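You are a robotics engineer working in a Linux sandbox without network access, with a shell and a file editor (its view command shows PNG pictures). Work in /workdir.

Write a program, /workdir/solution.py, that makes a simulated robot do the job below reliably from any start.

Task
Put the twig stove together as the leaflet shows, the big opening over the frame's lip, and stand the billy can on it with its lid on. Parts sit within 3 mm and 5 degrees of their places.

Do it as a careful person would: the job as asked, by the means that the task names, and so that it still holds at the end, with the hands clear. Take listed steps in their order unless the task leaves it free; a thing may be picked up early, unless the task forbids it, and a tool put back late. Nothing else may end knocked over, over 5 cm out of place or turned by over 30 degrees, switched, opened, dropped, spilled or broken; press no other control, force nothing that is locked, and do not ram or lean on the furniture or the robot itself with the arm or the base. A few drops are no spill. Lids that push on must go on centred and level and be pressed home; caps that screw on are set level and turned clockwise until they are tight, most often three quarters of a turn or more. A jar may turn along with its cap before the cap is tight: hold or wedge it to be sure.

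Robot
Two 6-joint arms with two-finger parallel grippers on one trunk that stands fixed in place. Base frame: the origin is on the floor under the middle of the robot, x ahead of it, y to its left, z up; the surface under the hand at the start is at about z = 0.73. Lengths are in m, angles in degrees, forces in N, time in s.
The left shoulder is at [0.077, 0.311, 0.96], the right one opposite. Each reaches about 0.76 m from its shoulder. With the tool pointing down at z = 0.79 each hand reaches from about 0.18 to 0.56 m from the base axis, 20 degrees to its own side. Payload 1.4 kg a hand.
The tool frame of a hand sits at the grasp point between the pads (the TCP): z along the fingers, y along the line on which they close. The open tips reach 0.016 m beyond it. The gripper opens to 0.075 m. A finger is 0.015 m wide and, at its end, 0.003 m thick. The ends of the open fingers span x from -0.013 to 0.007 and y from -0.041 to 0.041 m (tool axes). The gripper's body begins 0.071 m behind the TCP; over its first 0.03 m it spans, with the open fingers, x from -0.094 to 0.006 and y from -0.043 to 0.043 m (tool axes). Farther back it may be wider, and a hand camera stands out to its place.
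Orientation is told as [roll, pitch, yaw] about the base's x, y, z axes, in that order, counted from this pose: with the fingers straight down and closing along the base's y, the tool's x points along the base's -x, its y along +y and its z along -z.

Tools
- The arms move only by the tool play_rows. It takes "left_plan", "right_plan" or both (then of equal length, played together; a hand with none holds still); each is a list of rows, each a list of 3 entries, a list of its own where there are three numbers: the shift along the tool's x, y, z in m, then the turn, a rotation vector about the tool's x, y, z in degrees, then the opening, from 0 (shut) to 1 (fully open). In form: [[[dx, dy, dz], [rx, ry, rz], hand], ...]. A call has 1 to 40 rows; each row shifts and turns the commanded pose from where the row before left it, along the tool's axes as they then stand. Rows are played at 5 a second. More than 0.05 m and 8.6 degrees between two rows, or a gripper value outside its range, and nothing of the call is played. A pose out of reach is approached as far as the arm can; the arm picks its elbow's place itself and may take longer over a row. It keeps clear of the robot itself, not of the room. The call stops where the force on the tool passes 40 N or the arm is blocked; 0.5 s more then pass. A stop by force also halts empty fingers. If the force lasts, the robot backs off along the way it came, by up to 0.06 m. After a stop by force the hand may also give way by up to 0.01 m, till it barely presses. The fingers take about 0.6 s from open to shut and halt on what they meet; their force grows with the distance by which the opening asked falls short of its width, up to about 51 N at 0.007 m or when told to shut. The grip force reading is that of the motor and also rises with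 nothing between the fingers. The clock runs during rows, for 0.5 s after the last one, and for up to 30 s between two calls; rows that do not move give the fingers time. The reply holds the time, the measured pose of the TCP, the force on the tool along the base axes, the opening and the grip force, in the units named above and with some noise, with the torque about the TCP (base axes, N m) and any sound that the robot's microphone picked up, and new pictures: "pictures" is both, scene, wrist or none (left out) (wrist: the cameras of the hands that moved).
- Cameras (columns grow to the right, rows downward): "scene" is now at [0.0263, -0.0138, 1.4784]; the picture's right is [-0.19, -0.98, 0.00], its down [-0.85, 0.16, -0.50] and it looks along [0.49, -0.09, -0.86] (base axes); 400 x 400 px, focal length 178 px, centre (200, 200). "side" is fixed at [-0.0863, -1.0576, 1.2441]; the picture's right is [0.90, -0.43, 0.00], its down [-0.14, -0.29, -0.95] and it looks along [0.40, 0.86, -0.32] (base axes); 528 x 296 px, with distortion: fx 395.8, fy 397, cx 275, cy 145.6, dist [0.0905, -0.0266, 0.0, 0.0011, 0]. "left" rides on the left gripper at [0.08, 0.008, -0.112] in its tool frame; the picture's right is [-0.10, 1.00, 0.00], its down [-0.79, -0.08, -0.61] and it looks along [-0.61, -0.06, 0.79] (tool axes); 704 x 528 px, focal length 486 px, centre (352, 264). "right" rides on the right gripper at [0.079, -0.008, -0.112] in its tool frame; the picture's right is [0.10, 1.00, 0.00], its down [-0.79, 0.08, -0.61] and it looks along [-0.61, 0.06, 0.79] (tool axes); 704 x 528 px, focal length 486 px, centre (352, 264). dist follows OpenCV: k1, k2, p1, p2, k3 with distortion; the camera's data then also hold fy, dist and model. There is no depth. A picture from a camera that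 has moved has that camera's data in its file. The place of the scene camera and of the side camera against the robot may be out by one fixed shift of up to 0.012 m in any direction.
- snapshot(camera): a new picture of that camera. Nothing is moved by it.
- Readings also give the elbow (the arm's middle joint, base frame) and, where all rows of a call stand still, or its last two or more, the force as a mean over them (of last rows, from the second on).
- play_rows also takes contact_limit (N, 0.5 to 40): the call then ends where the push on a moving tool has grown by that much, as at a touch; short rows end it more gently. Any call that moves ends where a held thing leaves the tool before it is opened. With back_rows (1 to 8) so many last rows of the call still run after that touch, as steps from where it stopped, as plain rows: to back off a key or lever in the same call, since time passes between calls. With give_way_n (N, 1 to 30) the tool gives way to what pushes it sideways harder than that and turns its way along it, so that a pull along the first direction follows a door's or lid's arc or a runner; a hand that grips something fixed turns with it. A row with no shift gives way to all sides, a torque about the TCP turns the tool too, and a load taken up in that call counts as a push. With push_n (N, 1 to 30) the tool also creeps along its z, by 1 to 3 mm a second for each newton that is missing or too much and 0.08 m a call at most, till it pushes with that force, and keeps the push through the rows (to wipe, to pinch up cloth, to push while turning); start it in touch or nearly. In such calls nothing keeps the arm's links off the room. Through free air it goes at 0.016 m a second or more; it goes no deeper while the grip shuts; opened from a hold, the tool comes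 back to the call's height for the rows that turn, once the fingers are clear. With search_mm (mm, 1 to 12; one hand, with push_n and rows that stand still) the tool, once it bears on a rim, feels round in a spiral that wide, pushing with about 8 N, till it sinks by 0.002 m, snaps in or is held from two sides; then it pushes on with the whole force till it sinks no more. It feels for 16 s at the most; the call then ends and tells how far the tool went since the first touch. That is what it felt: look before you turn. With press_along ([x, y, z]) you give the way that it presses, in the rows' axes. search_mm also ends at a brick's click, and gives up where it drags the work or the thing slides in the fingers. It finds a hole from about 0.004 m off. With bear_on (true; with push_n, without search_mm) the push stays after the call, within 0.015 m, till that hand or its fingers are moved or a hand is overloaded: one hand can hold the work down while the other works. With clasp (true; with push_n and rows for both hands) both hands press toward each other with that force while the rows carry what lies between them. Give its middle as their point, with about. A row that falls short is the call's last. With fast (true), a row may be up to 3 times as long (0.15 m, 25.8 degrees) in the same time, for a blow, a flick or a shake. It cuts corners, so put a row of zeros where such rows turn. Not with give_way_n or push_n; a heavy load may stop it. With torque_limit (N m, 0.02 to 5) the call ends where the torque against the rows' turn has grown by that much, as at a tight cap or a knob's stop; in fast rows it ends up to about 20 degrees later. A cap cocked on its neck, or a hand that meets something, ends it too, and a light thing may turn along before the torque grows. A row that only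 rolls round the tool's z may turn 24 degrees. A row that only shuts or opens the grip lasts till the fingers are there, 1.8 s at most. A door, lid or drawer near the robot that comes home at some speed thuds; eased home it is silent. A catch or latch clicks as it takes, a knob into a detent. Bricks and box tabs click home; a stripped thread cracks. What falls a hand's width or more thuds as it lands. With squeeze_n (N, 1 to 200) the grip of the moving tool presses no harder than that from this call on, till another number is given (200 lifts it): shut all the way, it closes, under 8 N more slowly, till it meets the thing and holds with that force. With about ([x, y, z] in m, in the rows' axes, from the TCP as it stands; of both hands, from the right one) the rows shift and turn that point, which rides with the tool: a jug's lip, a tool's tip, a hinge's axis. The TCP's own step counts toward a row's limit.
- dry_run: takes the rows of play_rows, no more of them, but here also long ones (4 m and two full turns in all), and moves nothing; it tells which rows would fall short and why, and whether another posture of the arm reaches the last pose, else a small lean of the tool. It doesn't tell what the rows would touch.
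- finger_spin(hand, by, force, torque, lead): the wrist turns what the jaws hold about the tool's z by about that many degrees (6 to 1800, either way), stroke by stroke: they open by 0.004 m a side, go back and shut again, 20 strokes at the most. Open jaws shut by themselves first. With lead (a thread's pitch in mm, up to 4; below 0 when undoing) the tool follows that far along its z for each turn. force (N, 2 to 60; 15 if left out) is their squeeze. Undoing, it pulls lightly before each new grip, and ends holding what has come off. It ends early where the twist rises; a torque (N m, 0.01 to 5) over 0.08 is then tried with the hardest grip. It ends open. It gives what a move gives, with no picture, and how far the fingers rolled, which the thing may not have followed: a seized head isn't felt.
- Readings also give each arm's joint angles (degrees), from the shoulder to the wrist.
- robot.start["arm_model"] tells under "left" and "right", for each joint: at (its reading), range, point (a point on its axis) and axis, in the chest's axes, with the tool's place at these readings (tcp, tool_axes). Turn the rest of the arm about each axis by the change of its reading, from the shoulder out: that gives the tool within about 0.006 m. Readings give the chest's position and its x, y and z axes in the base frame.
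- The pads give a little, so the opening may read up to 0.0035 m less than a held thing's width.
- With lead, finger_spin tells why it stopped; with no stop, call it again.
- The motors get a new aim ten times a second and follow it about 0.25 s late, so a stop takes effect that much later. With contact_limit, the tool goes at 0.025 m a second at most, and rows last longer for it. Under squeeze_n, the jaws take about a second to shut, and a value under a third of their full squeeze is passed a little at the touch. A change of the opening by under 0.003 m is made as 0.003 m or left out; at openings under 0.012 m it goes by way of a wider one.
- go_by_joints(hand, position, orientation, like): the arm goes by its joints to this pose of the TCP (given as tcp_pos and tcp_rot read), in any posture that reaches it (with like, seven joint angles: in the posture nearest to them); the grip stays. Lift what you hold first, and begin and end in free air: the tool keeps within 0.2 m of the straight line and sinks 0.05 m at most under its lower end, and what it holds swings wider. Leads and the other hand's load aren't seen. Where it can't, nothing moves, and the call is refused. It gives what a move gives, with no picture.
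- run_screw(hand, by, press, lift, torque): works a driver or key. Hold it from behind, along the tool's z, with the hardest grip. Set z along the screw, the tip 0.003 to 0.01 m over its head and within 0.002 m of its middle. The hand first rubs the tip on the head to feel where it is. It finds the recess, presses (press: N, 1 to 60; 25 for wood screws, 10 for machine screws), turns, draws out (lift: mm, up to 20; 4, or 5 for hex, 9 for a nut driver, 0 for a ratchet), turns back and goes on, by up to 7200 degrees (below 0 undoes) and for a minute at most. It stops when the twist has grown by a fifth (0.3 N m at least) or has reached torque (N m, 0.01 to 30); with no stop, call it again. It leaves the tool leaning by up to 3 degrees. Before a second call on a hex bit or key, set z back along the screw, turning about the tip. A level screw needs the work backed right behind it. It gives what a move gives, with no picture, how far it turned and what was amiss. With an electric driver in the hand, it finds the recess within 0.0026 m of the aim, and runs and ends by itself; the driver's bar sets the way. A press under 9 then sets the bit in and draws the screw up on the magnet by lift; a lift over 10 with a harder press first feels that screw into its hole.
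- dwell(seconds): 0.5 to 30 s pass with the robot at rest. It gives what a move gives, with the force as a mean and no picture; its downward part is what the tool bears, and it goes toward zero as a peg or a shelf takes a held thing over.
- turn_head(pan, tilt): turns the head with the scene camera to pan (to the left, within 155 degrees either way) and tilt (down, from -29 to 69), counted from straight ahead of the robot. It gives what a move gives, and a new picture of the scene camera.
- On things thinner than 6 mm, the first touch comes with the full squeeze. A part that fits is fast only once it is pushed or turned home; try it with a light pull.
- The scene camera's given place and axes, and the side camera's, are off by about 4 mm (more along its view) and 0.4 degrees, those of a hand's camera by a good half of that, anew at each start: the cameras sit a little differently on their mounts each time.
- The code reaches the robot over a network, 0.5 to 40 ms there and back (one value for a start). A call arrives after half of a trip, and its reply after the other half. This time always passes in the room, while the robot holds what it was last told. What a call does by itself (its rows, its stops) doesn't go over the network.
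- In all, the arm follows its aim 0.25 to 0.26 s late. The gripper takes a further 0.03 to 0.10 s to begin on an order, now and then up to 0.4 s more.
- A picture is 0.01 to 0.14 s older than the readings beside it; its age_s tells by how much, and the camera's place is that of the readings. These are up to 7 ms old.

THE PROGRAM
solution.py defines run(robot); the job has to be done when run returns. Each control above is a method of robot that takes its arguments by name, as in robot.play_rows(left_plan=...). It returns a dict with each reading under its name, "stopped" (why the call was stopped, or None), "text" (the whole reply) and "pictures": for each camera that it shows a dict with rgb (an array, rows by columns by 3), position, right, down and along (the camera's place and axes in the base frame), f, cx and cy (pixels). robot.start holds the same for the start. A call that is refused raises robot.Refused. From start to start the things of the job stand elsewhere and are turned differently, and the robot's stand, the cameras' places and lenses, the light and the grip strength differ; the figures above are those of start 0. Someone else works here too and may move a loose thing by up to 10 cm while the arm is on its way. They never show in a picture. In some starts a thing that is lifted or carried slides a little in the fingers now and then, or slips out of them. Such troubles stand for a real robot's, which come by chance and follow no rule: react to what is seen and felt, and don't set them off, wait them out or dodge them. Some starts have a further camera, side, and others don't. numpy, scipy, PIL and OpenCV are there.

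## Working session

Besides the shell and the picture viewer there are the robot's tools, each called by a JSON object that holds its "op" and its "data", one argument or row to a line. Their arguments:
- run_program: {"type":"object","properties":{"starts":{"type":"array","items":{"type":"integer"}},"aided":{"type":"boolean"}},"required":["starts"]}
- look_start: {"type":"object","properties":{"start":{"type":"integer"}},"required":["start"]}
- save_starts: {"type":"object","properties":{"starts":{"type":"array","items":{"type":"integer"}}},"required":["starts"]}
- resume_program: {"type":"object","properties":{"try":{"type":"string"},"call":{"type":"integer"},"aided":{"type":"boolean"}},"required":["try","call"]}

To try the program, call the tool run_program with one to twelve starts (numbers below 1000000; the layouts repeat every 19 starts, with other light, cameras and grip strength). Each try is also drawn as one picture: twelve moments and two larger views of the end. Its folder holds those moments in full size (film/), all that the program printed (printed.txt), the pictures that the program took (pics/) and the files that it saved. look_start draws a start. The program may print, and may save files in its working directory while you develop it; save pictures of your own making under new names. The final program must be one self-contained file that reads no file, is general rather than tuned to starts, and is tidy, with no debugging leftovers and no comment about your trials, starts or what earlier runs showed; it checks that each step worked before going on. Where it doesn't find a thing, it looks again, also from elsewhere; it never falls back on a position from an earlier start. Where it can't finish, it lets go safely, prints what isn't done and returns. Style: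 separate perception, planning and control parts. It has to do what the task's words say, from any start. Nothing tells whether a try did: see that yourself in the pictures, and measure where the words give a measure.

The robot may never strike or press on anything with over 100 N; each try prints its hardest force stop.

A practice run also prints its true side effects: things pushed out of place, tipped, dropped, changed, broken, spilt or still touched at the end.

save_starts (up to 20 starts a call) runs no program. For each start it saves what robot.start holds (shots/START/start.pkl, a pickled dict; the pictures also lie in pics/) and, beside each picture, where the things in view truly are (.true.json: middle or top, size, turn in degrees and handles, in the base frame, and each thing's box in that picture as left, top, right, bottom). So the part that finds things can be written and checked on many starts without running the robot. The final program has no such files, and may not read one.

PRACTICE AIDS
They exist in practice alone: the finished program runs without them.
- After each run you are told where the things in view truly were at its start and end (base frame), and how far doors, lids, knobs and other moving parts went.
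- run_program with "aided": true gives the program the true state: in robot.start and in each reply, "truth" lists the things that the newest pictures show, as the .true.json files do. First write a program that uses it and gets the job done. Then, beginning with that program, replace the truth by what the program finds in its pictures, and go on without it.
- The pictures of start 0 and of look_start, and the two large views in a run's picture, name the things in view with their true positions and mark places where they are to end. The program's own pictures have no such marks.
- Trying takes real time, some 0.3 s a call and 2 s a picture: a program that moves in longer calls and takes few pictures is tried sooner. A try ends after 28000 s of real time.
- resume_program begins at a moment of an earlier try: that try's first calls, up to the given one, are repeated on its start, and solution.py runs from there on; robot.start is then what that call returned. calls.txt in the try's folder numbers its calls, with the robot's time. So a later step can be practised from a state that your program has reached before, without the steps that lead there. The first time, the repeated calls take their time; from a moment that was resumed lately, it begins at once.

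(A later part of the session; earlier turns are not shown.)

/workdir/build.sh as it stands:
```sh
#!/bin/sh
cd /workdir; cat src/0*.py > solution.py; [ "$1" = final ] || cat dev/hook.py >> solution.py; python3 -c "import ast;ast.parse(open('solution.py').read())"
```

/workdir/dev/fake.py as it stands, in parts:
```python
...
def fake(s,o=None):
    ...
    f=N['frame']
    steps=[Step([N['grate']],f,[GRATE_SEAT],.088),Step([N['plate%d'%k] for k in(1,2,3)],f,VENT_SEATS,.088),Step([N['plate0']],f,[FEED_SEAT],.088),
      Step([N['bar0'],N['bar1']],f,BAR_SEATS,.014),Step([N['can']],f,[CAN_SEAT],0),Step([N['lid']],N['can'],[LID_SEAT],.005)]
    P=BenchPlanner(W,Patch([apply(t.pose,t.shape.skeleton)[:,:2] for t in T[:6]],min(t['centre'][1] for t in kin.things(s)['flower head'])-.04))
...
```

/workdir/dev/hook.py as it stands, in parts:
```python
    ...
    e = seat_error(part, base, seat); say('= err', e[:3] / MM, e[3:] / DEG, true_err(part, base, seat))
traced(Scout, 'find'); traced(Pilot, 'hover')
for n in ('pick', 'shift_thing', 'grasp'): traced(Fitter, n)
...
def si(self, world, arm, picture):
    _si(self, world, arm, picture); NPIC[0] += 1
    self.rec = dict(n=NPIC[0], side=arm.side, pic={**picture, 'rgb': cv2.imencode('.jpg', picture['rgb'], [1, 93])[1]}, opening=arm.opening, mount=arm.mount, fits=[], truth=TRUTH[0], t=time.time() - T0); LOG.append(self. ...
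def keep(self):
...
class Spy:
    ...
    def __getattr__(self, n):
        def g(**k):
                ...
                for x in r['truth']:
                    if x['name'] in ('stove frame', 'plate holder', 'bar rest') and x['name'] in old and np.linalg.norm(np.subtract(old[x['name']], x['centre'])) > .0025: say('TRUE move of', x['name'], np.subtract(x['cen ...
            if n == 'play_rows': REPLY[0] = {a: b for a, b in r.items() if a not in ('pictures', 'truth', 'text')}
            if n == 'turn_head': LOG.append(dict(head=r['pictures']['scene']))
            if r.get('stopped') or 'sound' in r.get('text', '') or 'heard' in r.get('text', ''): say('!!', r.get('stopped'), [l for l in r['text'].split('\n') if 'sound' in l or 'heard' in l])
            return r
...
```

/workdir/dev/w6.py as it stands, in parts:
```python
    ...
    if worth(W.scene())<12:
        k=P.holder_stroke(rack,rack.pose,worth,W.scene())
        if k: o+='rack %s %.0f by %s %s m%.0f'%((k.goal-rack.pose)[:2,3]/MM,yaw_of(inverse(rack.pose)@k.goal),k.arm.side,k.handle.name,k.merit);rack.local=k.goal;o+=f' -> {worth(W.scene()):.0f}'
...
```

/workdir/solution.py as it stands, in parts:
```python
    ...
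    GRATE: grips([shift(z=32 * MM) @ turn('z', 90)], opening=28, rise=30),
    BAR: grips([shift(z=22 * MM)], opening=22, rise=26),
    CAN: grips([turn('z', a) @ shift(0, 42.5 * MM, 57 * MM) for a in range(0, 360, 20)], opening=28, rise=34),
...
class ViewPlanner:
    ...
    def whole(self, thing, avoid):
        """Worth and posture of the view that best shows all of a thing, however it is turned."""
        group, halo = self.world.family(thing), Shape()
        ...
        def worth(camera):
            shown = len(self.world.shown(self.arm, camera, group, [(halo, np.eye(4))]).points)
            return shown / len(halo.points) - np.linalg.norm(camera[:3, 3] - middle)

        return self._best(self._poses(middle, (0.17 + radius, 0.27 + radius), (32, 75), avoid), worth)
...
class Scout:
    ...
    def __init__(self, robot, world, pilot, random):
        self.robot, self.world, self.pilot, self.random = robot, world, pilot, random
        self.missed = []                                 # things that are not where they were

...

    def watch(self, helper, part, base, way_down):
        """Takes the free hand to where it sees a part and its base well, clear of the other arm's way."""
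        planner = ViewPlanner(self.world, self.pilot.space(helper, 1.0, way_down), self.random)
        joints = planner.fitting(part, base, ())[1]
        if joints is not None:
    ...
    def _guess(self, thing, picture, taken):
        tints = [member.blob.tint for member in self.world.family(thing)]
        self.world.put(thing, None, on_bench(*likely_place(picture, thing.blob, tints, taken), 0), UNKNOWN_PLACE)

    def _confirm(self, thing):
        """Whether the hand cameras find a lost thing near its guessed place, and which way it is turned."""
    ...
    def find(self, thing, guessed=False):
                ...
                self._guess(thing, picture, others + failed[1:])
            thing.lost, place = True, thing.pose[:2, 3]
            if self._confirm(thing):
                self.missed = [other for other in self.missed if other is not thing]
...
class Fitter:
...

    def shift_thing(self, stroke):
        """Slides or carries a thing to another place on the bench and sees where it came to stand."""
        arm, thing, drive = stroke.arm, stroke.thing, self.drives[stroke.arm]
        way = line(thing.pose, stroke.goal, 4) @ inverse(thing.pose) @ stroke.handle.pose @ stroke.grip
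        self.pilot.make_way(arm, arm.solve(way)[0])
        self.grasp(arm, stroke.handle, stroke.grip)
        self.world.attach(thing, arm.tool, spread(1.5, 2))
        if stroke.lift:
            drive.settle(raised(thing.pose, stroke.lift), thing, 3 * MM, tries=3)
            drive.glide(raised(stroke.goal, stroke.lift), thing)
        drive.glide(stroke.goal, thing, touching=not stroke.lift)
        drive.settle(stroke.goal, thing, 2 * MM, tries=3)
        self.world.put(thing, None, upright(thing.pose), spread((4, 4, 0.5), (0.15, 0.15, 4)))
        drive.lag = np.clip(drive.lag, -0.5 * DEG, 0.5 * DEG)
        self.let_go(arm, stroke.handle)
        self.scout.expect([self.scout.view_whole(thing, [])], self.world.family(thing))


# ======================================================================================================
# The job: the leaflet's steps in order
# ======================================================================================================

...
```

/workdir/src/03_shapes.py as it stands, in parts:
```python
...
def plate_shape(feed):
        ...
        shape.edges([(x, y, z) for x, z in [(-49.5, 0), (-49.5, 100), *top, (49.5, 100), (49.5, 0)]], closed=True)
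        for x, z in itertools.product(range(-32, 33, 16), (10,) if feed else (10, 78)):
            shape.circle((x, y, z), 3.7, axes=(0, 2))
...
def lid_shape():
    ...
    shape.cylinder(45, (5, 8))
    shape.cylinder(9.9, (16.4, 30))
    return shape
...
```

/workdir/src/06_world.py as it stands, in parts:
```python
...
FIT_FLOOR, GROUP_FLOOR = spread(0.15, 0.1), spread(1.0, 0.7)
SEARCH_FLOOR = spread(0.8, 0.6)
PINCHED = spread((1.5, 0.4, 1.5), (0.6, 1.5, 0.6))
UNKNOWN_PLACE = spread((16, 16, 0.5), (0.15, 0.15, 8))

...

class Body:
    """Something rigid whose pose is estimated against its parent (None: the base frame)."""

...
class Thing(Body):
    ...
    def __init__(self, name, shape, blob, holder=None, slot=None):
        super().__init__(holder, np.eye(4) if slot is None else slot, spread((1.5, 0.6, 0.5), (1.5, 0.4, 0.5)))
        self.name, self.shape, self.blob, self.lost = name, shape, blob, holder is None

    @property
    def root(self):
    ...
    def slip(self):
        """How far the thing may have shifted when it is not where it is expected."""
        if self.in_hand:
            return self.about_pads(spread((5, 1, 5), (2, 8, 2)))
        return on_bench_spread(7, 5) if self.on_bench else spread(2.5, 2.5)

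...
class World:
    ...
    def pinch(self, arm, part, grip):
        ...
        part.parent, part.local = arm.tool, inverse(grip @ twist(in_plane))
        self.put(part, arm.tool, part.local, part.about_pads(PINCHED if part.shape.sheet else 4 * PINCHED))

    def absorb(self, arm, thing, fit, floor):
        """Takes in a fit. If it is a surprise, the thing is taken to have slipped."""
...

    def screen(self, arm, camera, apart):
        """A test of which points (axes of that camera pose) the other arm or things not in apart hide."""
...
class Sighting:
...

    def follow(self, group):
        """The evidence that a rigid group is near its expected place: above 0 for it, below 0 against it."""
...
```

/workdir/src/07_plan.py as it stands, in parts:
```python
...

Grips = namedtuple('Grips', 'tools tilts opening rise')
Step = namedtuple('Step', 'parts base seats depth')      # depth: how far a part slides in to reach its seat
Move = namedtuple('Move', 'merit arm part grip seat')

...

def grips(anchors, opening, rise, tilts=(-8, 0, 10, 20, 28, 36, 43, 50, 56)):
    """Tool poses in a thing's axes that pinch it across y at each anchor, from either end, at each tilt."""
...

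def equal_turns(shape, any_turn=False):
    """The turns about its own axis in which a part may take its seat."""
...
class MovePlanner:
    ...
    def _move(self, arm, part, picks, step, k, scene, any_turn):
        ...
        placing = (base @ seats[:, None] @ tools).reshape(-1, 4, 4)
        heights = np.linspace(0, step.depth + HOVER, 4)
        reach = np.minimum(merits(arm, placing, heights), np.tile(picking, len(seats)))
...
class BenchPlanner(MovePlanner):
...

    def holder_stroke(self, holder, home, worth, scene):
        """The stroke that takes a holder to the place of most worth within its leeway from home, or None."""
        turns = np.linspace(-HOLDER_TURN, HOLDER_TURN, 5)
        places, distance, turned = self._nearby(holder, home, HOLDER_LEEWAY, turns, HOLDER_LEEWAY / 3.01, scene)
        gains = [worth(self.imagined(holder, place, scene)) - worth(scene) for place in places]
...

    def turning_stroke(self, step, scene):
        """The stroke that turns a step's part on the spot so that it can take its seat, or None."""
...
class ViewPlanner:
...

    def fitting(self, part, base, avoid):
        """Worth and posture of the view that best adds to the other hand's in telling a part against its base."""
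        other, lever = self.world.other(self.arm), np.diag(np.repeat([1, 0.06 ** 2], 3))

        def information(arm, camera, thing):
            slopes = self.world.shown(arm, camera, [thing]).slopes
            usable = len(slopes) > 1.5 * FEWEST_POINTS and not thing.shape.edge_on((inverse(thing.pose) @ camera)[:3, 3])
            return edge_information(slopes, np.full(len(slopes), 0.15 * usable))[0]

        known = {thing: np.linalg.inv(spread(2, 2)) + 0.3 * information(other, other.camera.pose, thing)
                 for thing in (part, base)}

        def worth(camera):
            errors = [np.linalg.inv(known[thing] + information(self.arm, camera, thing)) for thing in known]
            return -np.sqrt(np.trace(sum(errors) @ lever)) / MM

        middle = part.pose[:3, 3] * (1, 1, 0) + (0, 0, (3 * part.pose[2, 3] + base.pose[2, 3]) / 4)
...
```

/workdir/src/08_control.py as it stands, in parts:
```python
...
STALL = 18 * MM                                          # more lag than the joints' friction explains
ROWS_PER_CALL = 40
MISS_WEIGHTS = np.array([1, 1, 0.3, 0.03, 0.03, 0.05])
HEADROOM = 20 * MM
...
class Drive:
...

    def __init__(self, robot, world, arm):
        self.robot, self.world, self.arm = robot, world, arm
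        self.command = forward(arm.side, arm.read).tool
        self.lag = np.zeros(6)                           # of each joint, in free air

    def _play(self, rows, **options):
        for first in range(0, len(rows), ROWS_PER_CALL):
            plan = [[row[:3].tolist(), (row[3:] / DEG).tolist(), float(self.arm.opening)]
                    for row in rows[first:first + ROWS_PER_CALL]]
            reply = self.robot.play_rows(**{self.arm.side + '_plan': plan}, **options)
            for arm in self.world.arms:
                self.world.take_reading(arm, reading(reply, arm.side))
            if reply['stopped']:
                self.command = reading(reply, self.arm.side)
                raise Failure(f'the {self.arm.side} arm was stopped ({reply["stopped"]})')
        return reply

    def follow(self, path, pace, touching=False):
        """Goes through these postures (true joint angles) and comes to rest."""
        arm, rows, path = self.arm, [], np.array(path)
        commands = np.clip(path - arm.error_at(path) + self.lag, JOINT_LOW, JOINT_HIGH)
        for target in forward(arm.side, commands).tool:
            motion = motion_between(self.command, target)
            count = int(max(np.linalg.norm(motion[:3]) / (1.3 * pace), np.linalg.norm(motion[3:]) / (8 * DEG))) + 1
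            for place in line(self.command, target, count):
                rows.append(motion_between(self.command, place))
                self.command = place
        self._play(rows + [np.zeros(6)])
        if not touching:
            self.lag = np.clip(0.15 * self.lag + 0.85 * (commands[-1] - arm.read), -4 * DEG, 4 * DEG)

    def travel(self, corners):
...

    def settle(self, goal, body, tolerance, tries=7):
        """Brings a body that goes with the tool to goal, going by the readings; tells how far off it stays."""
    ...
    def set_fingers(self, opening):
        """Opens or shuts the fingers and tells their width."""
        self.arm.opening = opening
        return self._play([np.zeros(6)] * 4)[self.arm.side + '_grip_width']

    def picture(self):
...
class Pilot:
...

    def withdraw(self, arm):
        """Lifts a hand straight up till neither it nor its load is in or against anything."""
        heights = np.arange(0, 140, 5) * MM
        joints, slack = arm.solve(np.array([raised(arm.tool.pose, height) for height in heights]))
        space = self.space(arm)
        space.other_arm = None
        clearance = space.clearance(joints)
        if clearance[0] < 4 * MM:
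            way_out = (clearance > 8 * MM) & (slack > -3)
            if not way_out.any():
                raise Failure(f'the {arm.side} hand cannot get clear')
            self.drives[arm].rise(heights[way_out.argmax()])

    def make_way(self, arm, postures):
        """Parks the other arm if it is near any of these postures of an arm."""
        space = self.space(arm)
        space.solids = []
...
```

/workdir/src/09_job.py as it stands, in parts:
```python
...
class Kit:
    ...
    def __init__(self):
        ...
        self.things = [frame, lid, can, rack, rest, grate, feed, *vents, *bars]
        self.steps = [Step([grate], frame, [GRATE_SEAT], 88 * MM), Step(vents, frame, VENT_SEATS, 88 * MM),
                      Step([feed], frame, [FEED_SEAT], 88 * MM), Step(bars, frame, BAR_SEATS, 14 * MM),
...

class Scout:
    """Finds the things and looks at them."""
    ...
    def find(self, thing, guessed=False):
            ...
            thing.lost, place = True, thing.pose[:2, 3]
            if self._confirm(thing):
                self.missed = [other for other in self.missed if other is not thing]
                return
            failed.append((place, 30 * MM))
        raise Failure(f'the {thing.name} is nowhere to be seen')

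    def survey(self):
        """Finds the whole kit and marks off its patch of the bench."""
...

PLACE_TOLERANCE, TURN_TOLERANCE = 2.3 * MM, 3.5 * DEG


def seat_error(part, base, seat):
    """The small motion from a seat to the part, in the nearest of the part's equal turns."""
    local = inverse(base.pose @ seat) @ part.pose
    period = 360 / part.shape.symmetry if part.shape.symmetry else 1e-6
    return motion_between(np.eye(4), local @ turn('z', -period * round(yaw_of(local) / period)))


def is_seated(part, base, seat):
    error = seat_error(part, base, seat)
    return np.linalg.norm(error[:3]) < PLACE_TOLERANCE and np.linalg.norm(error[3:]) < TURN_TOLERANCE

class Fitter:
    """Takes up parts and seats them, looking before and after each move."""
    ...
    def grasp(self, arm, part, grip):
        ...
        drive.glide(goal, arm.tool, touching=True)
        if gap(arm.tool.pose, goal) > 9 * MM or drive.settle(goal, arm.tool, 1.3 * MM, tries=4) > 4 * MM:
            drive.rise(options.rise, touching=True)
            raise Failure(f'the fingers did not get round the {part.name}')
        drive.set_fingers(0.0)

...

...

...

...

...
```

```bash
cd /workdir/dev; python3 - <<'E'
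from ed import *
sub('src/03',"(10,) if feed else (10, 78)","(11,) if feed else (11, 78)")
sub('src/03',"shape.cylinder(9.9, (16.4, 30))","shape.cylinder(9.9, (16.5, 29.5))")

# ---- world
sub('src/06',"SEARCH_FLOOR = spread(0.8, 0.6)\nPINCHED = spread((1.5, 0.4, 1.5), (0.6, 1.5, 0.6))\n",
"RANGE_ERROR = 0.0025                                 # of a fit, along the line of sight\nSEARCH_FLOOR = spread(0.8, 0.6)\nPINCHED_FLAT, PINCHED_ROUND = spread((1.5, 0.4, 1.5), (0.6, 1.5, 0.6)), spread((2.5, 1, 2.5), 3.5)\n")
sub('src/06',"part.about_pads(PINCHED if part.shape.sheet else 4 * PINCHED))","part.about_pads(PINCHED_ROUND if part.shape.rounds else PINCHED_FLAT))")
between('src/06',"    def absorb(self","    def screen(",'''    def _weighing(self, slopes, information, floor):
        return np.linalg.inv(np.eye(6) + information @ (slopes @ self.covariance @ slopes.T + floor))

    def _update(self, slopes, information, evidence, floor):
        gain = self.covariance @ slopes.T
        weighed = gain @ self._weighing(slopes, information, floor)
        self.covariance = self.covariance - weighed @ information @ gain.T
        self.covariance = (self.covariance + self.covariance.T) / 2
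        for body, index in self.index.items():
            body.correct(weighed[index] @ evidence)

    def absorb(self, arm, thing, fit, floor):
        """Takes in a fit. If it is a surprise, the thing is taken to have slipped."""
        evidence = fit.information @ motion_between(inverse(arm.camera.pose) @ thing.pose, fit.pose) + fit.pull
        off = np.linalg.solve(fit.information + np.linalg.inv(spread(30, 20)), evidence)
        ray = RANGE_ERROR * np.r_[inverse(fit.pose)[:3, 3], 0, 0, 0]
        slopes, floor = self._slopes(thing, arm.camera), floor + np.outer(ray, ray)
        if off @ self._weighing(slopes, fit.information, floor) @ fit.information @ off > SURPRISE:
            self.loosen(thing, thing.slip)
        self._update(slopes, fit.information, evidence, floor)

    def bed(self, part, base, seat, play):
        """Takes in that a part lies in its seat within play, if that agrees with what was seen; tells if so."""
        off = motion_between(part.pose, nearest_turn(part, base.pose @ seat))
        slopes, information = self._slopes(part, base), np.linalg.inv(play)
        agrees = off @ self._weighing(slopes, information, 0) @ information @ off < SURPRISE
        if agrees:
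            self._update(slopes, information, information @ off, 0)
        return agrees

''')
sub('src/06','''class Body:
''','''def nearest_turn(part, place):
    """Of the poses in which a part looks as it does at place, the nearest to its own."""
    period = 360 / part.shape.symmetry if part.shape.symmetry else 1e-6
    return place @ turn('z', period * round(yaw_of(inverse(place) @ part.pose) / period))


def seat_error(part, base, seat):
    return motion_between(nearest_turn(part, base.pose @ seat), part.pose)


class Body:
''')
sub('src/06',"""        self.name, self.shape, self.blob, self.lost = name, shape, blob, holder is None
""","""        self.name, self.shape, self.blob, self.lost = name, shape, blob, holder is None
        self.holder, self.home = holder, slot            # where it is kept: on a holder, or (None) on the bench
""")
sub('src/06',"""        if self.in_hand:
            return self.about_pads(spread((5, 1, 5), (2, 8, 2)))
""","""        if self.in_hand:
            return self.about_pads(spread((5, 1, 5), (5, 8, 5) if self.shape.rounds else (2, 8, 2)))
""")

# ---- plan
sub('src/07',"Grips = namedtuple('Grips', 'tools tilts opening rise')\nStep = namedtuple('Step', 'parts base seats depth')      # depth: how far a part slides in to reach its seat\n",
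"Grips = namedtuple('Grips', 'tools tilts width opening rise')\nStep = namedtuple('Step', 'parts base seats depth play')     # a part slides in by depth, and then has this play\n")
between('src/07',"def grips(anchors","def equal_turns",'''def grips(anchors, width, opening, rise, tilts=(-8, 0, 10, 20, 28, 36, 43, 50, 56)):
    """Tool poses in a thing's axes that pinch it across y at each anchor, from either end, at each tilt."""
    cases = list(itertools.product(anchors, (0, 180), tilts))
    tools = [anchor @ turn('z', flip) @ turn('y', -tilt) @ TOOL_DOWN @ shift(z=-PAD_MIDDLE)
             for anchor, flip, tilt in cases]
    return Grips(np.array(tools), np.array([abs(tilt) for *_, tilt in cases]),
                 width * MM, opening * MM / FULL_OPENING, rise * MM)


PLATE_GRIPS = grips([shift(x * MM, 0, 87 * MM) for x in (-20, 0, 20)], width=2, opening=24, rise=34)
GRIPS = {
    FEED_PLATE: PLATE_GRIPS,
    VENT_PLATE: PLATE_GRIPS,
    GRATE: grips([shift(z=32 * MM) @ turn('z', 90)], width=6, opening=28, rise=30),
    BAR: grips([shift(z=21 * MM)], width=2, opening=22, rise=26),
    CAN: grips([turn('z', a) @ shift(0, 42.5 * MM, 57 * MM) for a in range(0, 360, 20)], width=5, opening=28, rise=34),
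    LID: grips([shift(z=24 * MM) @ turn('z', a) for a in range(0, 180, 20)], width=19, opening=44, rise=30),
    FRAME: grips([turn('z', a) @ shift(52 * MM, 52 * MM, 58 * MM) @ turn('z', b)
                  for a in range(0, 360, 90) for b in (0, 90)], width=13, opening=40, rise=66),
}


''')
sub('src/07',"heights = np.linspace(0, step.depth + HOVER, 4)","heights = np.linspace(0, max(step.depth + HOVER, GRIPS[part.shape].rise), 4)")
sub('src/07','''    def turning_stroke(self''','''    def free_place(self, arm, part, scene):
        """The free place on the bench, nearest to its home, where an arm can put the part that it holds."""
        places, distance, turned = self._nearby(part, part.home, 0.15, np.arange(-180, 180, 30), 15 * MM,
                                                {**scene, part: part.home})
        options = GRIPS[part.shape]
        space = Space(self.patch, arm, solids_of(scene), options.opening)
        merit = merits(arm, places @ inverse(part.local), [0, options.rise], space)
        if not (merit > 0).any():
            raise Failure(f'there is no room to put the {part.name} down')
        return places[np.argmax(np.where(merit > 0, merit - 40 * distance - 0.01 * turned, -np.inf))]

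    def turning_stroke(self''')
between('src/07',"    def fitting(self",None,'''    def fitting(self, part, base, avoid):
        """Worth and posture of the view that best tells where a part is against its base."""
        lever = np.diag([1, 1, 0.3, 0.05 ** 2, 0.05 ** 2, 0.05 ** 2 * bool(part.shape.symmetry)])

        def doubt(camera, thing):
            slopes = self.world.shown(self.arm, camera, [thing]).slopes
            usable = len(slopes) > 2 * FEWEST_POINTS and not thing.shape.edge_on((inverse(thing.pose) @ camera)[:3, 3])
            information = edge_information(slopes, np.full(len(slopes), 0.15 * usable))[0]
            return np.linalg.inv(information + np.linalg.inv(spread(4, 4)))

        def worth(camera):
            return -np.sqrt(np.trace((doubt(camera, part) + doubt(camera, base)) @ lever)) / MM

        middle = part.pose[:3, 3] * (1, 1, 0) + (0, 0, (3 * part.pose[2, 3] + base.pose[2, 3]) / 4)
        return self._best(self._poses(middle, (0.22, 0.36), (15, 60), avoid), worth)
''')

# ---- control
between('src/08',"    def __init__(self, robot, world, arm):\n        self.robot, self.world, self.arm = robot, world, arm","    def follow(",'''    def __init__(self, robot, world, arm):
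        self.robot, self.world, self.arm = robot, world, arm
        self.command = forward(arm.side, arm.read).tool
        self.lag = np.zeros(6)                           # of each joint, in free air
        self.width = FULL_OPENING

    @property
    def dropped(self):
        """The part that the hand should hold, if its fingers have shut on nothing."""
        return self.world.held(self.arm) if self.width < THINNEST else None

    def _play(self, rows):
        side = self.arm.side
        for first in range(0, len(rows), ROWS_PER_CALL):
            plan = [[row[:3].tolist(), (row[3:] / DEG).tolist(), float(self.arm.opening)]
                    for row in rows[first:first + ROWS_PER_CALL]]
            try:
                reply = self.robot.play_rows(**{side + '_plan': plan})
            except self.robot.Refused as refusal:
                self.command = forward(side, self.arm.read).tool
                raise Failure(f'a move of the {side} arm was refused ({refusal})') from refusal
            for arm in self.world.arms:
                self.world.take_reading(arm, reading(reply, arm.side))
            self.width = reply[side + '_grip_width']
            if reply['stopped']:
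                self.command = reading(reply, side)
                raise Failure(f'the {side} arm was stopped ({reply["stopped"]})')
            if self.dropped:
                raise Failure(f'the {self.dropped.name} has slipped out')

''')
sub('src/08',"ROWS_PER_CALL = 40\n","THINNEST = 0.6 * MM                                      # of what the fingers may hold\nROWS_PER_CALL = 40\n")
sub('src/08','''    def settle(self''','''    def retreat(self, height):
        """Takes the tool up by height: straight, or as much back along its fingers as the reach demands."""
        tool = self.arm.tool.pose
        back = tool @ shift(z=height / min(tool[2, 2], -0.5))
        goals = line(raised(tool, height), back, 3)
        goals = np.vstack([[raised(tool, height)], goals])
        self.glide(goals[np.argmax(np.minimum(self.arm.solve(goals)[1], 1))], self.arm.tool)

    def settle(self''')
sub('src/08','''        """Opens or shuts the fingers and tells their width."""
        self.arm.opening = opening
        return self._play([np.zeros(6)] * 4)[self.arm.side + '_grip_width']
''','''        self.arm.opening = opening
        self._play([np.zeros(6)] * 4)
''')
between('src/08',"    def withdraw(self, arm):","    def make_way",'''    def withdraw(self, arm):
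        """Lifts a hand till neither it nor its load is in or against anything, straight up if it reaches."""
        space, tool = self.space(arm), arm.tool.pose
        space.other_arm = None
        if space.clearance(arm.joints[None])[0] >= 4 * MM:
            return
        for back in (0, 0.5, 1):
            way = (1 - back) * np.array([0, 0, 1]) - back * tool[:3, 2]
            goals = np.array([shift(*way * length) @ tool for length in np.arange(5, 140, 5) * MM])
            joints, slack = arm.solve(goals)
            way_out = (space.clearance(joints) > 8 * MM) & (slack > -3)
            if way_out.any():
                return self.drives[arm].glide(goals[way_out.argmax()], arm.tool)
        raise Failure(f'the {arm.side} hand cannot get clear')

''')

# ---- job
between('src/09',"        self.steps = [Step([grate]","class Scout",'''        in_slots = spread((1, 0.4, 0.8), (0.4, 0.6, 0.4))
        self.steps = [
            Step([grate], frame, [GRATE_SEAT], 88 * MM, spread((2, 2, 0.6), (0.7, 0.7, 2))),
            Step(vents, frame, VENT_SEATS, 88 * MM, in_slots),
            Step([feed], frame, [FEED_SEAT], 88 * MM, in_slots),
            Step(bars, frame, BAR_SEATS, 14 * MM, spread((2, 0.6, 0.7), (3, 0.6, 0.6))),
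            Step([can], frame, [CAN_SEAT], 0.0, spread((8, 8, 0.6), (1, 1, 10))),
            Step([lid], can, [LID_SEAT], 5 * MM, spread((1, 1, 0.8), (1.2, 1.2, 10))),
        ]

    def step_of(self, part):
        return next(step for step in self.steps if part in step.parts)


''')
sub('src/09','''    def survey(self):''','''    def is_at(self, thing, parent, local):
        """Whether good views show a thing about there, alone or with what it carries."""
        eyes = []
        if parent is not thing.parent or local is not thing.local:
            self.world.put(thing, parent, local, spread(1, 1))
        thing.lost = False
        self.world.loosen(thing, thing.slip)
        for _ in range(3):
            evidence = self.sighting(self.view_whole(thing, eyes)).check([thing]).get(thing, 0)
            if abs(evidence) > 2:
                return evidence > 0
        return False

    def relocate(self, thing, places):
        """Looks for a missed thing at these places, which are (parent, pose), and then all over the bench."""
        for parent, local in places:
            if self.is_at(thing, parent, local):
                break
        else:
            if thing.in_hand:
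                raise Failure(f'the {thing.name} does not show in the hand')
            self.world.put(thing, None, upright(thing.pose), UNKNOWN_PLACE)
            self.find(thing)
        self.missed = [other for other in self.missed if other is not thing]

    def survey(self):''')
sub('src/09',"""            if self._confirm(thing):
                self.missed = [other for other in self.missed if other is not thing]
                return
""","""            if self._confirm(thing):
                thing.home = thing.pose if thing.home is None else thing.home
                return
""")
between('src/09',"PLACE_TOLERANCE, TURN_TOLERANCE = ","class Fitter",'''PLACE_TOLERANCE, TURN_TOLERANCE = 2.3 * MM, 3.5 * DEG
CENTRED = 1.3 * MM
HOME_DEPTH = 4 * MM                                      # how far under its seat a part is aimed
PUT_DOWN = spread((4, 4, 0.5), (0.15, 0.15, 4))


def is_seated(part, base, seat):
    error = seat_error(part, base, seat)
    return np.linalg.norm(error[:3]) < PLACE_TOLERANCE and np.linalg.norm(error[3:]) < TURN_TOLERANCE


''')
sub('src/09','''        if gap(arm.tool.pose, goal) > 9 * MM or drive.settle(goal, arm.tool, 1.3 * MM, tries=4) > 4 * MM:
            drive.rise(options.rise, touching=True)
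            raise Failure(f'the fingers did not get round the {part.name}')
        drive.set_fingers(0.0)
''','''        if gap(arm.tool.pose, goal) < 9 * MM and drive.settle(goal, arm.tool, 1.3 * MM, tries=4) < 4 * MM:
            drive.set_fingers(0.0)
            if max(THINNEST, options.width - 4 * MM) < drive.width < options.width + 4 * MM:
                return
        self.let_go(arm, part)
        self.scout.missed.append(part)
        raise Failure(f'the fingers did not get round the {part.name}')
''')
sub('src/09',"        drive.set_fingers(options.opening)\n        drive.rise(options.rise)\n","        drive.set_fingers(options.opening)\n        drive.retreat(options.rise)\n")
between('src/09',"    def lower(self","    def shift_thing",'''    def lower(self, arm, part, base, seat, low, stride, stall=STALL):
        self.drives[arm].descend(base.pose @ seat, part, low, stride, stall)
        return self.height_seen(part, base, seat)

    def enter(self, arm, part, step, seat):
        """Leads a held part through the mouth of its seat."""
        for _ in range(5):
            self.align(arm, part, step.base, seat, step.depth)
            height = self.lower(arm, part, step.base, seat, max(step.depth - 22 * MM, -HOME_DEPTH), 4 * MM)
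            if height < max(step.depth - 18 * MM, 2.5 * MM):
                return height
        raise Failure(f'the {part.name} does not go in')

    def seat(self, arm, part, step, seat, height):
        """Takes a part that has entered its seat all the way down, and to the seat's middle."""
        drive, base = self.drives[arm], step.base
        for _ in range(6):
            for stall in (STALL, STALL, 1.5 * STALL):
                if height > 1.5 * MM:
                    height = self.lower(arm, part, base, seat, -HOME_DEPTH, 12 * MM, stall)
            if height > 8 * MM:
                raise Failure(f'the {part.name} does not go down')
            self.world.bed(part, base, seat, step.play)
            error = seat_error(part, base, seat)
            if np.hypot(*error[:2]) < CENTRED and abs(error[5]) < TURN_TOLERANCE / 2:
                break
            drive.settle(raised(base.pose @ seat, 12 * MM), part, 1.5 * MM, tries=3)
            drive.descend(base.pose @ seat, part, 2.5 * MM, 2.5 * MM)
            height = self.lower(arm, part, base, seat, -HOME_DEPTH, 4 * MM)

    def place(self, arm, part, step, seat):
        """Puts a held part in its seat and lets go."""
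        base = step.base
        way_down = self.pilot.hover(arm, base.pose @ seat @ inverse(part.local), step.depth + HOVER, 0.0)
        self.scout.watch(self.world.other(arm), part, base, way_down)
        self.height_seen(part, base, seat)
        self.seat(arm, part, step, seat, self.enter(arm, part, step, seat))
        self.world.attach(part, base, spread(1.2, 1.2))
        self.let_go(arm, part)
        self.world.bed(part, base, seat, step.play)
        self.scout.expect(self.world.arms, [base, part])

    def set_down(self, arm, part, place):
        """Stands a held part on the bench and lets go."""
        self.pilot.hover(arm, place @ inverse(part.local), HOVER, 0.0)
        self.drives[arm].descend(place, part, -2 * HOME_DEPTH, 8 * MM, STALL)
        self.world.put(part, None, upright(part.pose), PUT_DOWN)
        self.let_go(arm, part)

''')
sub('src/09',"upright(thing.pose), spread((4, 4, 0.5), (0.15, 0.15, 4)))","upright(thing.pose), PUT_DOWN)")
between('src/09',"class Builder:",None,'''class Builder:
    """Decides what the job needs next, and has it done."""

    def __init__(self, robot):
        self.kit, random = Kit(), np.random.default_rng(0)
        arms = [Arm(side, reading(robot.start, side), robot.start['pictures'][side]) for side in (LEFT, RIGHT)]
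        self.world = World(arms, self.kit.things)
        self.pilot = Pilot(robot, self.world, random)
        self.scout = Scout(robot, self.world, self.pilot, random)
        self.fitter = Fitter(self.world, self.pilot, self.scout)
        self.planner, self.seats, self.site_approved, self.inspected = None, {}, False, False

    def open_steps(self):
        """What is left of each step."""
        steps = [step._replace(parts=[part for part in step.parts if part not in self.seats],
                               seats=[seat for seat in step.seats
                                      if not any(seat is self.seats.get(part) for part in step.parts)])
                 for step in self.kit.steps]
        return [step for step in steps if step.parts]

    def judge(self, part):
        """Notes which seat a part sits in, if any, and tells whether it does."""
        step = self.kit.step_of(part)
        self.seats.pop(part, None)
        self.seats.update((part, seat) for seat in step.seats
                          if part.parent is step.base and is_seated(part, step.base, seat))
        return part in self.seats

    def recover(self):
        """Finds again what has slipped out of a hand or has been missed."""
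        for drive in self.pilot.drives.values():
            part = drive.dropped
            if part:
                step = self.kit.step_of(part)
                places = [(step.base, seat) for seat in step.seats] + [(part.holder, part.home)] * bool(part.holder)
                places = [(parent, local) for parent, local in places
                          if np.linalg.norm((parent.pose @ local - part.pose)[:2, 3]) < 25 * MM]
                self.world.put(part, None, upright(part.pose), UNKNOWN_PLACE)
                self.fitter.let_go(drive.arm, part)
                self.scout.relocate(part, places)
                self.judge(part)
        while self.scout.missed:
            thing = min(self.scout.missed, key=lambda thing: thing.root is not thing)
            self.scout.relocate(thing, [(thing.parent, thing.local)])
            self.site_approved = False
            if thing in self.seats:
                self.judge(thing)

    def needed_stroke(self, steps):
        """The shift of a thing on the bench that the arms need to reach what is left, if they need one."""
        planner, kit, scene = self.planner, self.kit, self.world.scene()
        now = planner.rehearse(steps[:1] if self.site_approved else steps, scene)
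        if now >= (USABLE if self.site_approved else GOOD):
            return None

        def pickable(imagined):
            return min((max(planner.picks(arm, plate, imagined)[1].max(initial=0) for arm in self.world.arms)
                        for plate in self.world.family(kit.rack)[1:]), default=AMPLE)

        if pickable(scene) < GOOD + 3:
            stroke = planner.holder_stroke(kit.rack, pickable, scene)
            if stroke:
                return stroke
        merit, stroke = planner.site_stroke(kit.frame, steps, scene)
        return stroke if merit > now + 1.5 else None

    def put_back(self, arm):
        """Returns what a hand holds to its holder, or to the bench."""
        part = self.world.held(arm)
        if part.holder:
            step = Step([part], part.holder, [part.home], 16 * MM, spread((3, 0.6, 0.8), (2, 1, 1)))
            self.fitter.place(arm, part, step, nearest_turn(part, part.holder.pose @ part.home))
        else:
            self.fitter.set_down(arm, part, self.planner.free_place(arm, part, self.world.scene()))

    def take_off(self, part):
        """Takes a part away from one under it that has to be set again."""
        picks = [(merit, arm, grip) for arm in self.world.arms
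                 for grip, merit in zip(*self.planner.picks(arm, part, self.world.scene()))]
        if not picks:
            raise Failure(f'no arm can take the {part.name} off')
        _, arm, grip = max(picks, key=lambda pick: pick[0])
        self.seats.pop(part, None)
        self.fitter.pick(arm, part, grip)

    def work_on(self, steps):
        """Does the next thing that the first of the open steps needs."""
        step, scene = steps[0], self.world.scene()
        for arm in self.world.arms:
            if self.world.held(arm) not in [None, *step.parts]:
                return self.put_back(arm)
        for part in step.parts:
            if len(self.world.family(part)) > 1:
                return self.take_off(self.world.family(part)[-1])
        stroke = self.needed_stroke(steps)
        if stroke:
            return self.fitter.shift_thing(stroke)
        self.site_approved = True
        move = max(self.planner.moves(step, scene), key=lambda move: (
            move.part not in scene, move.part.parent is step.base, (step.base.pose @ move.seat)[:2, 3].sum()))
        if move.merit < GOOD and move.part is self.kit.can and move.part.on_bench:
            stroke = self.planner.turning_stroke(step, scene)
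            if stroke:
                return self.fitter.shift_thing(stroke)
        if move.merit < 0 and move.part.in_hand:
            return self.put_back(next(arm for arm in self.world.arms if self.world.held(arm)))
        if move.merit < 0:
            raise Failure(f'no arm can take the {move.part.name} to its place')
        if not move.part.in_hand:
            return self.fitter.pick(move.arm, move.part, move.grip)
        self.fitter.place(move.arm, move.part, step, move.seat)
        if not self.judge(move.part):
            raise Failure(f'the {move.part.name} is not seated')

    def inspect(self):
        """Looks over the finished stove from two sides."""
        kit, eyes = self.kit, []
        for _ in range(2):
            arm = self.scout.view_whole(kit.frame, eyes)
            for part in (kit.can, kit.lid):
                step = kit.step_of(part)
                self.world.loosen(part, spread(0.7, 0.3))
                self.world.bed(part, step.base, step.seats[0], step.play)
            self.scout.expect([arm], [kit.frame, kit.can, kit.lid])
        self.inspected = all([self.judge(part) for part in (kit.can, kit.lid)])

    def advance(self):
        """Does the next thing that the job needs."""
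        if self.planner is None:
            self.scout.survey()
            self.planner = BenchPlanner(self.world, self.pilot.patch)
        self.recover()
        steps = self.open_steps()
        if steps:
            self.work_on(steps)
        else:
            self.inspect()

    def build(self):
        """Works till the stove has passed its inspection, or till many rounds have seated nothing more."""
        most_seated, idle_rounds = 0, 0
        while not self.inspected and idle_rounds < PATIENCE:
            try:
                self.advance()
            except Failure as failure:
                print(f'Trying again: {failure}.')
            idle_rounds = 0 if len(self.seats) > most_seated else idle_rounds + 1
            most_seated = max(most_seated, len(self.seats))

    def leave(self):
        """Empties the hands, takes them clear and tells what is not done."""
        for arm in self.world.arms:
            try:
                if self.world.held(arm):
                    self.put_back(arm)
                self.pilot.park(arm)
            except Failure as failure:
                print(f'Could not tidy up: {failure}.')
        missing = [part.name for step in self.open_steps() for part in step.parts]
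        if missing:
            print('Not done; not in place:', ', '.join(missing) + '.')
        else:
            print('The stove is built.' if self.inspected else 'The stove is built, but its last check is not done.')


def run(robot):
    builder = Builder(robot)
    builder.build()
    builder.leave()
''')
sub('src/09','''

class Builder:''','''

PATIENCE = 14


class Builder:''')
sub('src/07',"def holder_stroke(self, holder, home, worth, scene):","def holder_stroke(self, holder, worth, scene):")
sub('src/07',"self._nearby(holder, home, HOLDER_LEEWAY","self._nearby(holder, holder.home, HOLDER_LEEWAY")
sub('src/09',"self.fitter.place(arm, part, step, nearest_turn(part, part.holder.pose @ part.home))",
"slots = part.home @ equal_turns(part.shape)\n            reach = merits(arm, part.holder.pose @ slots @ inverse(part.local), [0, step.depth + HOVER])\n            self.fitter.place(arm, part, step, slots[reach.argmax()])")
E
cd ..; sed -n '/^class Builder/,-6p' src/09* 2>/dev/null; grep -n -B8 "^PATIENCE" src/09*
```

```text
309-        self.let_go(arm, stroke.handle)
310-        self.scout.expect([self.scout.view_whole(thing, [])], self.world.family(thing))
311-
312-
313-# ======================================================================================================
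314-# The job: the leaflet's steps in order
315-# ======================================================================================================
316-
317:PATIENCE = 14
```

```bash
cd /workdir/dev; python3 - <<'E'
from ed import *
sub('src/07',"BAR: grips([shift(z=21 * MM)]","BAR: grips([shift(z=22 * MM)]")
sub('src/07','''            shown = len(self.world.shown(self.arm, camera, group, [(halo, np.eye(4))]).points)
            return shown / len(halo.points) - np.linalg.norm(camera[:3, 3] - middle)
''','''            if thing.on_bench:
                share = len(self.world.shown(self.arm, camera, group, [(halo, np.eye(4))]).points) / len(halo.points)
            else:
                share = 3 * len(self.world.shown(self.arm, camera, group).points) / len(thing.shape.points)
            edge_on = thing.shape.edge_on((inverse(thing.pose) @ camera)[:3, 3])
            return share - edge_on - np.linalg.norm(camera[:3, 3] - middle)
''')
sub('src/07','''"""Worth and posture of the view that best shows all of a thing, however it is turned."""''','''"""Worth and posture of the view that best shows all of a thing; on the bench, however it is turned."""''')
sub('src/07',"def fitting(self, part, base, avoid):","def fitting(self, part, base):")
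sub('src/07',"(15, 60), avoid), worth)","(15, 60), ()), worth)")
sub('src/09',"planner.fitting(part, base, ())[1]","planner.fitting(part, base)[1]")
sub('src/09',"def watch(self, helper, part, base, way_down):","def watch(self, helper, part, base, way_down=()):")
between('src/09',"    def shift_thing","\n\n# =====",'''    def shift_thing(self, stroke):
        """Slides or carries a thing to another place on the bench."""
        arm, thing, drive = stroke.arm, stroke.thing, self.drives[stroke.arm]
        way = line(thing.pose, stroke.goal, 4) @ inverse(thing.pose) @ stroke.handle.pose @ stroke.grip
        self.pilot.make_way(arm, arm.solve(way)[0])
        self.grasp(arm, stroke.handle, stroke.grip)
        self.world.attach(thing, arm.tool, spread(1.5, 2))
        try:
            if stroke.lift:
                drive.settle(raised(thing.pose, stroke.lift), thing, 3 * MM, tries=3)
                drive.glide(raised(stroke.goal, stroke.lift), thing)
                drive.descend(stroke.goal, thing, -HOME_DEPTH, 15 * MM, STALL)
            else:
                drive.glide(stroke.goal, thing, touching=True)
                drive.settle(stroke.goal, thing, 2 * MM, tries=3)
        finally:
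            self.world.put(thing, None, upright(thing.pose), PUT_DOWN)
            self.scout.missed.append(thing)
            drive.lag = np.clip(drive.lag, -0.5 * DEG, 0.5 * DEG)
            self.let_go(arm, stroke.handle)
''')
sub('src/09',"        self.missed = []                                 # things that are not where they were","        self.missed = []                                 # things that may not be where they were")
between('src/09',"PLACE_TOLERANCE, TURN_TOLERANCE = ","class Fitter",'''CENTRED, SQUARE = 1.3 * MM, 1.8 * DEG
HOME_DEPTH = 4 * MM                                      # how far under its seat a part is aimed
PUT_DOWN = spread((4, 4, 0.5), (0.15, 0.15, 4))


''')
sub('src/09',"abs(error[5]) < TURN_TOLERANCE / 2","abs(error[5]) < SQUARE")
sub('src/09',"PATIENCE = 14\n","PLACE_TOLERANCE, TURN_TOLERANCE = 3 * MM, 5 * DEG\nSAFETY_SHARE = 0.75                                      # of these, until a part has been set again twice\nPATIENCE = 16                                            # rounds that seat nothing more\n")
between('src/09',"    def judge(self","    def recover",'''    def judge(self, part):
        """Notes which seat a part sits in, if any, and tells whether it does."""
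        step, share = self.kit.step_of(part), SAFETY_SHARE if self.rejections[part] < 2 else 1
        self.seats.pop(part, None)
        for seat in step.seats * (part.parent is step.base):
            offset, angle = np.linalg.norm(seat_error(part, step.base, seat).reshape(2, 3), axis=1)
            if offset < share * PLACE_TOLERANCE and angle < share * TURN_TOLERANCE:
                self.seats[part] = seat
        self.rejections[part] += part not in self.seats
        return part in self.seats

''')
sub('src/09',"        self.planner, self.seats, self.site_approved, self.inspected = None, {}, False, False\n","        self.seats, self.rejections = {}, Counter()\n        self.planner, self.site_approved, self.inspected = None, False, False\n")
sub('src/09','''                self.world.put(part, None, upright(part.pose), UNKNOWN_PLACE)
                self.fitter.let_go''','''                self.world.put(part, None, upright(part.pose), UNKNOWN_PLACE)
                part.lost = True
                self.scout.missed.append(part)
                self.fitter.let_go''')
between('src/09',"    def inspect(self","    def advance",'''    def inspect(self):
        """Looks over the can and its lid from two sides, with the hands off them."""
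        kit = self.kit
        for arm in self.world.arms:
            self.scout.watch(arm, kit.can, kit.frame)
        for part in (kit.can, kit.lid):
            step = kit.step_of(part)
            self.world.loosen(part, spread(1, 0.5))
            self.world.bed(part, step.base, step.seats[0], step.play)
        for _ in range(2):
            self.scout.expect(self.world.arms, [kit.frame, kit.can, kit.lid])
        self.inspected = all([self.judge(part) for part in (kit.can, kit.lid)])

''')
sub('src/09','''        for arm in self.world.arms:
            self.pilot.drives[arm].travel([PARKED[arm.side]])
        picture, taken''','''        if self.pilot.patch is None:
            for arm in self.world.arms:
                self.pilot.drives[arm].travel([PARKED[arm.side]])
        picture, taken''')
sub('src/09','''        self.world.put(thing, None, on_bench(*likely_place(picture, thing.blob, tints, taken), 0), UNKNOWN_PLACE)
''','''        self.world.put(thing, None, on_bench(*likely_place(picture, thing.blob, tints, taken), 0), UNKNOWN_PLACE)
        thing.lost = True
''')
sub('src/09',"            thing.lost, place = True, thing.pose[:2, 3]\n","            place = thing.pose[:2, 3]\n")
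sub('src/09',"""            self.world.put(thing, None, upright(thing.pose), UNKNOWN_PLACE)
            self.find(thing)
""","""            self.world.put(thing, None, upright(thing.pose), UNKNOWN_PLACE)
            thing.lost = True
            self.find(thing)
""")
sub('dev/hook.py',"traced(Scout, 'find'); traced(Pilot, 'hover')","traced(Scout, 'find'); traced(Pilot, 'hover'); traced(Scout, 'relocate'); traced(Builder, 'put_back'); traced(Builder, 'leave')\ntraced(Builder, 'inspect', lambda s, r: [err(s, r, None, p, s.kit.step_of(p).base, q) for p, q in list(s.seats.items())])\n_b = World.bed\ndef b(self, part, base, seat, play):\n    r = _b(self, part, base, seat, play); say('bed', r, seat_error(part, base, seat)[:3] / MM); return r\nWorld.bed = b\n_sf = Drive.set_fingers\ndef sf(self, o):\n    _sf(self, o)\n    if not o: say('width %.1f' % (self.width / MM))\nDrive.set_fingers = sf")
sub('dev/hook.py',"self.rec = dict(n=NPIC[0], side=arm.side,","self.rec = dict(n=NPIC[0], side=arm.side, openings=[a.opening for a in world.arms],")
sub('dev/hook.py',"if x['name'] in ('stove frame', 'plate holder', 'bar rest') and","if x['name'] in ('stove frame', 'plate holder', 'bar rest') and")
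sub('dev/hook.py',"            if r.get('stopped') or 'sound'","            if r.get('stopped'): say('TEXT', r['text'][:600].replace('\\n', ' / '))\n            if r.get('stopped') or 'sound'")
sub('dev/fake.py',"""    steps=[Step([N['grate']],f,[GRATE_SEAT],.088),Step([N['plate%d'%k] for k in(1,2,3)],f,VENT_SEATS,.088),Step([N['plate0']],f,[FEED_SEAT],.088),
      Step([N['bar0'],N['bar1']],f,BAR_SEATS,.014),Step([N['can']],f,[CAN_SEAT],0),Step([N['lid']],N['can'],[LID_SEAT],.005)]""","""    steps=[Step([N['grate']],f,[GRATE_SEAT],.088,0),Step([N['plate%d'%k] for k in(1,2,3)],f,VENT_SEATS,.088,0),Step([N['plate0']],f,[FEED_SEAT],.088,0),
      Step([N['bar0'],N['bar1']],f,BAR_SEATS,.014,0),Step([N['can']],f,[CAN_SEAT],0,0),Step([N['lid']],N['can'],[LID_SEAT],.005,0)]
    for t in T[:6]: t.home=t.pose""")
sub('dev/w6.py',"holder_stroke(rack,rack.pose,worth","holder_stroke(rack,worth")
E
cd ..; ./build.sh; python3 -m pyflakes solution.py 2>&1 | head; cd dev; export OMP_NUM_THREADS=1; python3 w6.py 0 1 2 3 4 5 6 7 8 9 > /tmp/a0.txt 2>&1 & python3 w6.py 10 11 12 13 14 15 16 17 18 > /tmp/a1.txt 2>&1; wait; cat /tmp/a0.txt /tmp/a1.txt
```

```text
python3.13: No module named pyflakes
0 pick 15  now 2 site 12: 0.500 0.005 d 70 rot -10 lift 0.00 left m15/20
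      gL14/28 pL12/43 pL12/43 pL15/20 pL15/20 bL15/20 bL13/36 cR14/28 lR13/36  0s 22s
1 pick 16  now -28 site 13: 0.535 -0.036 d 84 rot 40 lift 0.00 right m14/28
      gR14/28 pR13/28 pR13/36 pL13/36 pR14/28 bR14/28 bL13/36 cR-20/10 lR13/36  0s 22s
2 pick 0 rack [-12.6246 -25.2492] 20 by left plate0 m13 -> 14 now -29 site 14: 0.452 0.036 d 168 rot 0 lift 0.00 left m14/28
      gL15/20 pL14/28 pL16/10 pL14/28 pL16/10 bL16/10 bL15/20 cR2/20 lR14/28  2s 21s
3 pick 16  now -9 site 11: 0.533 0.076 d 17 rot 20 lift 0.00 left m16/10
      gL14/28 pL12/43 pL12/43 pL15/20 pL15/20 bL15/20 bL14/28 cR-76/36 lL11/50  0s 16s
4 pick 0 rack [-25.2492 -25.2492] 10 by left plate0 m13 -> 15 now 12 site 13: 0.487 0.099 d 12 rot -0 lift 0.00 left m16/0
      gL16/10 pL16/10 pL16/10 pL13/36 pL13/36 bL15/20 bL16/10 cR13/36 lL14/28  2s 22s
5 pick 0 rack [-25.2492 -25.2492] 20 by left plate0 m13 -> 14 now -81 site 12: 0.516 0.047 d 107 rot -20 lift 0.00 right m15/20
      gL14/28 pL15/20 pL12/43 pL14/28 pL13/36 bL14/28 bL15/20 cR-47/8 lR12/43  2s 15s
6 pick 0 rack [-12.6246 -12.6246] -10 by left plate0 m13 -> 12 now -3 site 12: 0.550 -0.062 d 12 rot 30 lift 0.00 right m15/20
      gR14/28 pR12/43 pL12/43 pR12/43 pL13/36 bL12/43 bL12/43 cR14/28 lR13/36  1s 14s
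7 pick 13  now -31 site 13: 0.454 0.025 d 91 rot -30 lift 0.00 left m15/20
      gR14/28 pL14/28 pL16/10 pL13/36 pL16/10 bL16/10 bL15/20 cR14/28 lR14/28  0s 14s
8 pick 16  now 10 site 13: 0.475 0.100 d 38 rot 30 lift 0.00 left m16/0
      gL16/10 pL14/28 pL15/20 pL16/10 pL16/10 bL16/10 bL13/36 cR-22/0 lL13/36  0s 16s
9 pick 16  now 8 site 15: 0.409 0.009 d 109 rot -0 lift 0.00 left m16/10
      gR16/10 pL15/20 pL15/20 pL16/10 pL16/10 bL16/10 bL16/10 cR15/20 lR15/20  0s 22s
10 pick 16  now -2 site 11: 0.538 -0.023 d 38 rot 0 lift 0.00 left m15/20
      gL11/36 pL12/43 pL12/43 pL13/36 pR14/28 bR14/28 bR13/36 cR13/36 lR13/36  0s 22s
11 pick 11 rack [-12.6246   0.    ] 0 by left plate0 m13 -> 16 now 7 site 13: 0.490 -0.038 d 24 rot 20 lift 0.00 right m16/0
      gR15/20 pR13/36 pL13/36 pL13/36 pL14/28 bL14/28 bL14/28 cR15/20 lR14/28  5s 19s
12 pick 15  now -24 site 14: 0.441 0.003 d 129 rot -10 lift 0.00 right m15/20
      gL15/20 pL14/28 pL14/28 pL15/20 pL16/10 bL16/10 bL15/20 cR15/20 lR14/28  0s 21s
13 pick 16  now 9 site 13: 0.537 -0.084 d 0 rot -20 lift 0.00 right m16/10
      gR14/28 pR13/36 pR13/36 pL13/36 pR13/36 bR15/20 bR14/28 cR6/43 lR13/36  0s 18s
14 pick 7 rack [-25.2492 -12.6246] 10 by left plate0 m13 -> 15 now 5 site 13: 0.493 0.035 d 76 rot 10 lift 0.00 right m16/10
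      gR14/28 pL13/36 pL13/36 pL15/20 pL15/20 bL15/20 bL14/28 cR14/28 lR13/36  2s 20s
15 pick 16  now -7 site 12: 0.417 -0.106 d 254 rot 70 lift 0.09 right m13/36
      gR16/10 pL12/43 pL15/20 pL14/28 pR12/43 bR16/10 bL14/28 cR13/36 lR15/20  0s 15s
16 pick 1 rack [-12.6246 -25.2492] 10 by left plate0 m13 -> 16 now -22  3s 14s
17 pick 16  now -3 site 13: 0.477 -0.021 d 43 rot -10 lift 0.00 right m16/0
      gR15/20 pR13/36 pL13/36 pL14/28 pL15/20 bL15/20 bR15/20 cR15/20 lR14/28  0s 12s
18 pick 12  now -15 site 8: 0.515 0.093 d 68 rot 30 lift 0.00 left m15/20
      gL15/20 pL14/28 pL15/20 pL8/8 pL10/56 bL13/36 bL15/20 cR12/43 lL12/43  0s 12s
```

```bash
cd /workdir/dev; export OMP_NUM_THREADS=1; cat > w9.py <<'E'
from fake import *
s=int(sys.argv[1]);W,P,N,steps=fake(s);f=N['frame'];rack=N['rack']
for k,t in N.items(): print(k,t.pose[:2,3],round(yaw_of(t.pose)))
def worth(sc): return min(max([0,*P.picks(W.arms[0],p,sc)[1]]) for p in W.family(rack)[3:])
k=P.holder_stroke(rack,worth,W.scene())
if k: rack.local=k.goal
scene=W.scene()
places,distance,turned=P._nearby(f,scene[f],0.3,np.arange(-180,180,10),12*MM,scene);print(len(places))
cost,merit=20*distance+.03*turned,np.full(len(places),16.)
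for step in steps[:4]:
    merit=np.minimum(merit,P.reach(step,scene,places));places,cost,merit=places[merit>USABLE],cost[merit>USABLE],merit[merit>USABLE];print(len(places))
for k in np.argsort(cost-merit)[:80:5]:
    sc=P.imagined(f,places[k],scene);o=''
    for st in steps:
        for m in P.moves(st,sc,True): sc[m.part]=sc[st.base]@m.seat;o+=f' {m.part.name[0]}{m.arm.side[0].upper()}{m.merit:.0f}/{tilt(m.grip):.0f}'
    print(places[k][:2,3],round(yaw_of(places[k])),'%.0f %.1f'%(merit[k],cost[k]),o,bool(P.stroke(f,places[k],scene)))
E
python3 w9.py 16
```

```text
frame [0.6659 0.0919] -84
grate [ 0.478 -0.074] -50
can [ 0.6857 -0.0768] -136
lid [ 0.509 -0.219] 87
rack [0.5223 0.2804] -83
rest [0.4345 0.1105] -102
plate0 [0.4479 0.2712] -83
plate1 [0.4975 0.2773] -83
plate2 [0.5471 0.2834] -83
plate3 [0.5968 0.2895] -83
bar0 [0.414  0.1149] -102
bar1 [0.455  0.1061] -102
2264
799
175
63
1
[0.5699 0.1159] 126 6 6.5  gR-7/43 pL14/28 pL7/56 pL15/20 pL12/36 bL14/28 bL6/28 cR10/56 lL6/50 False
```

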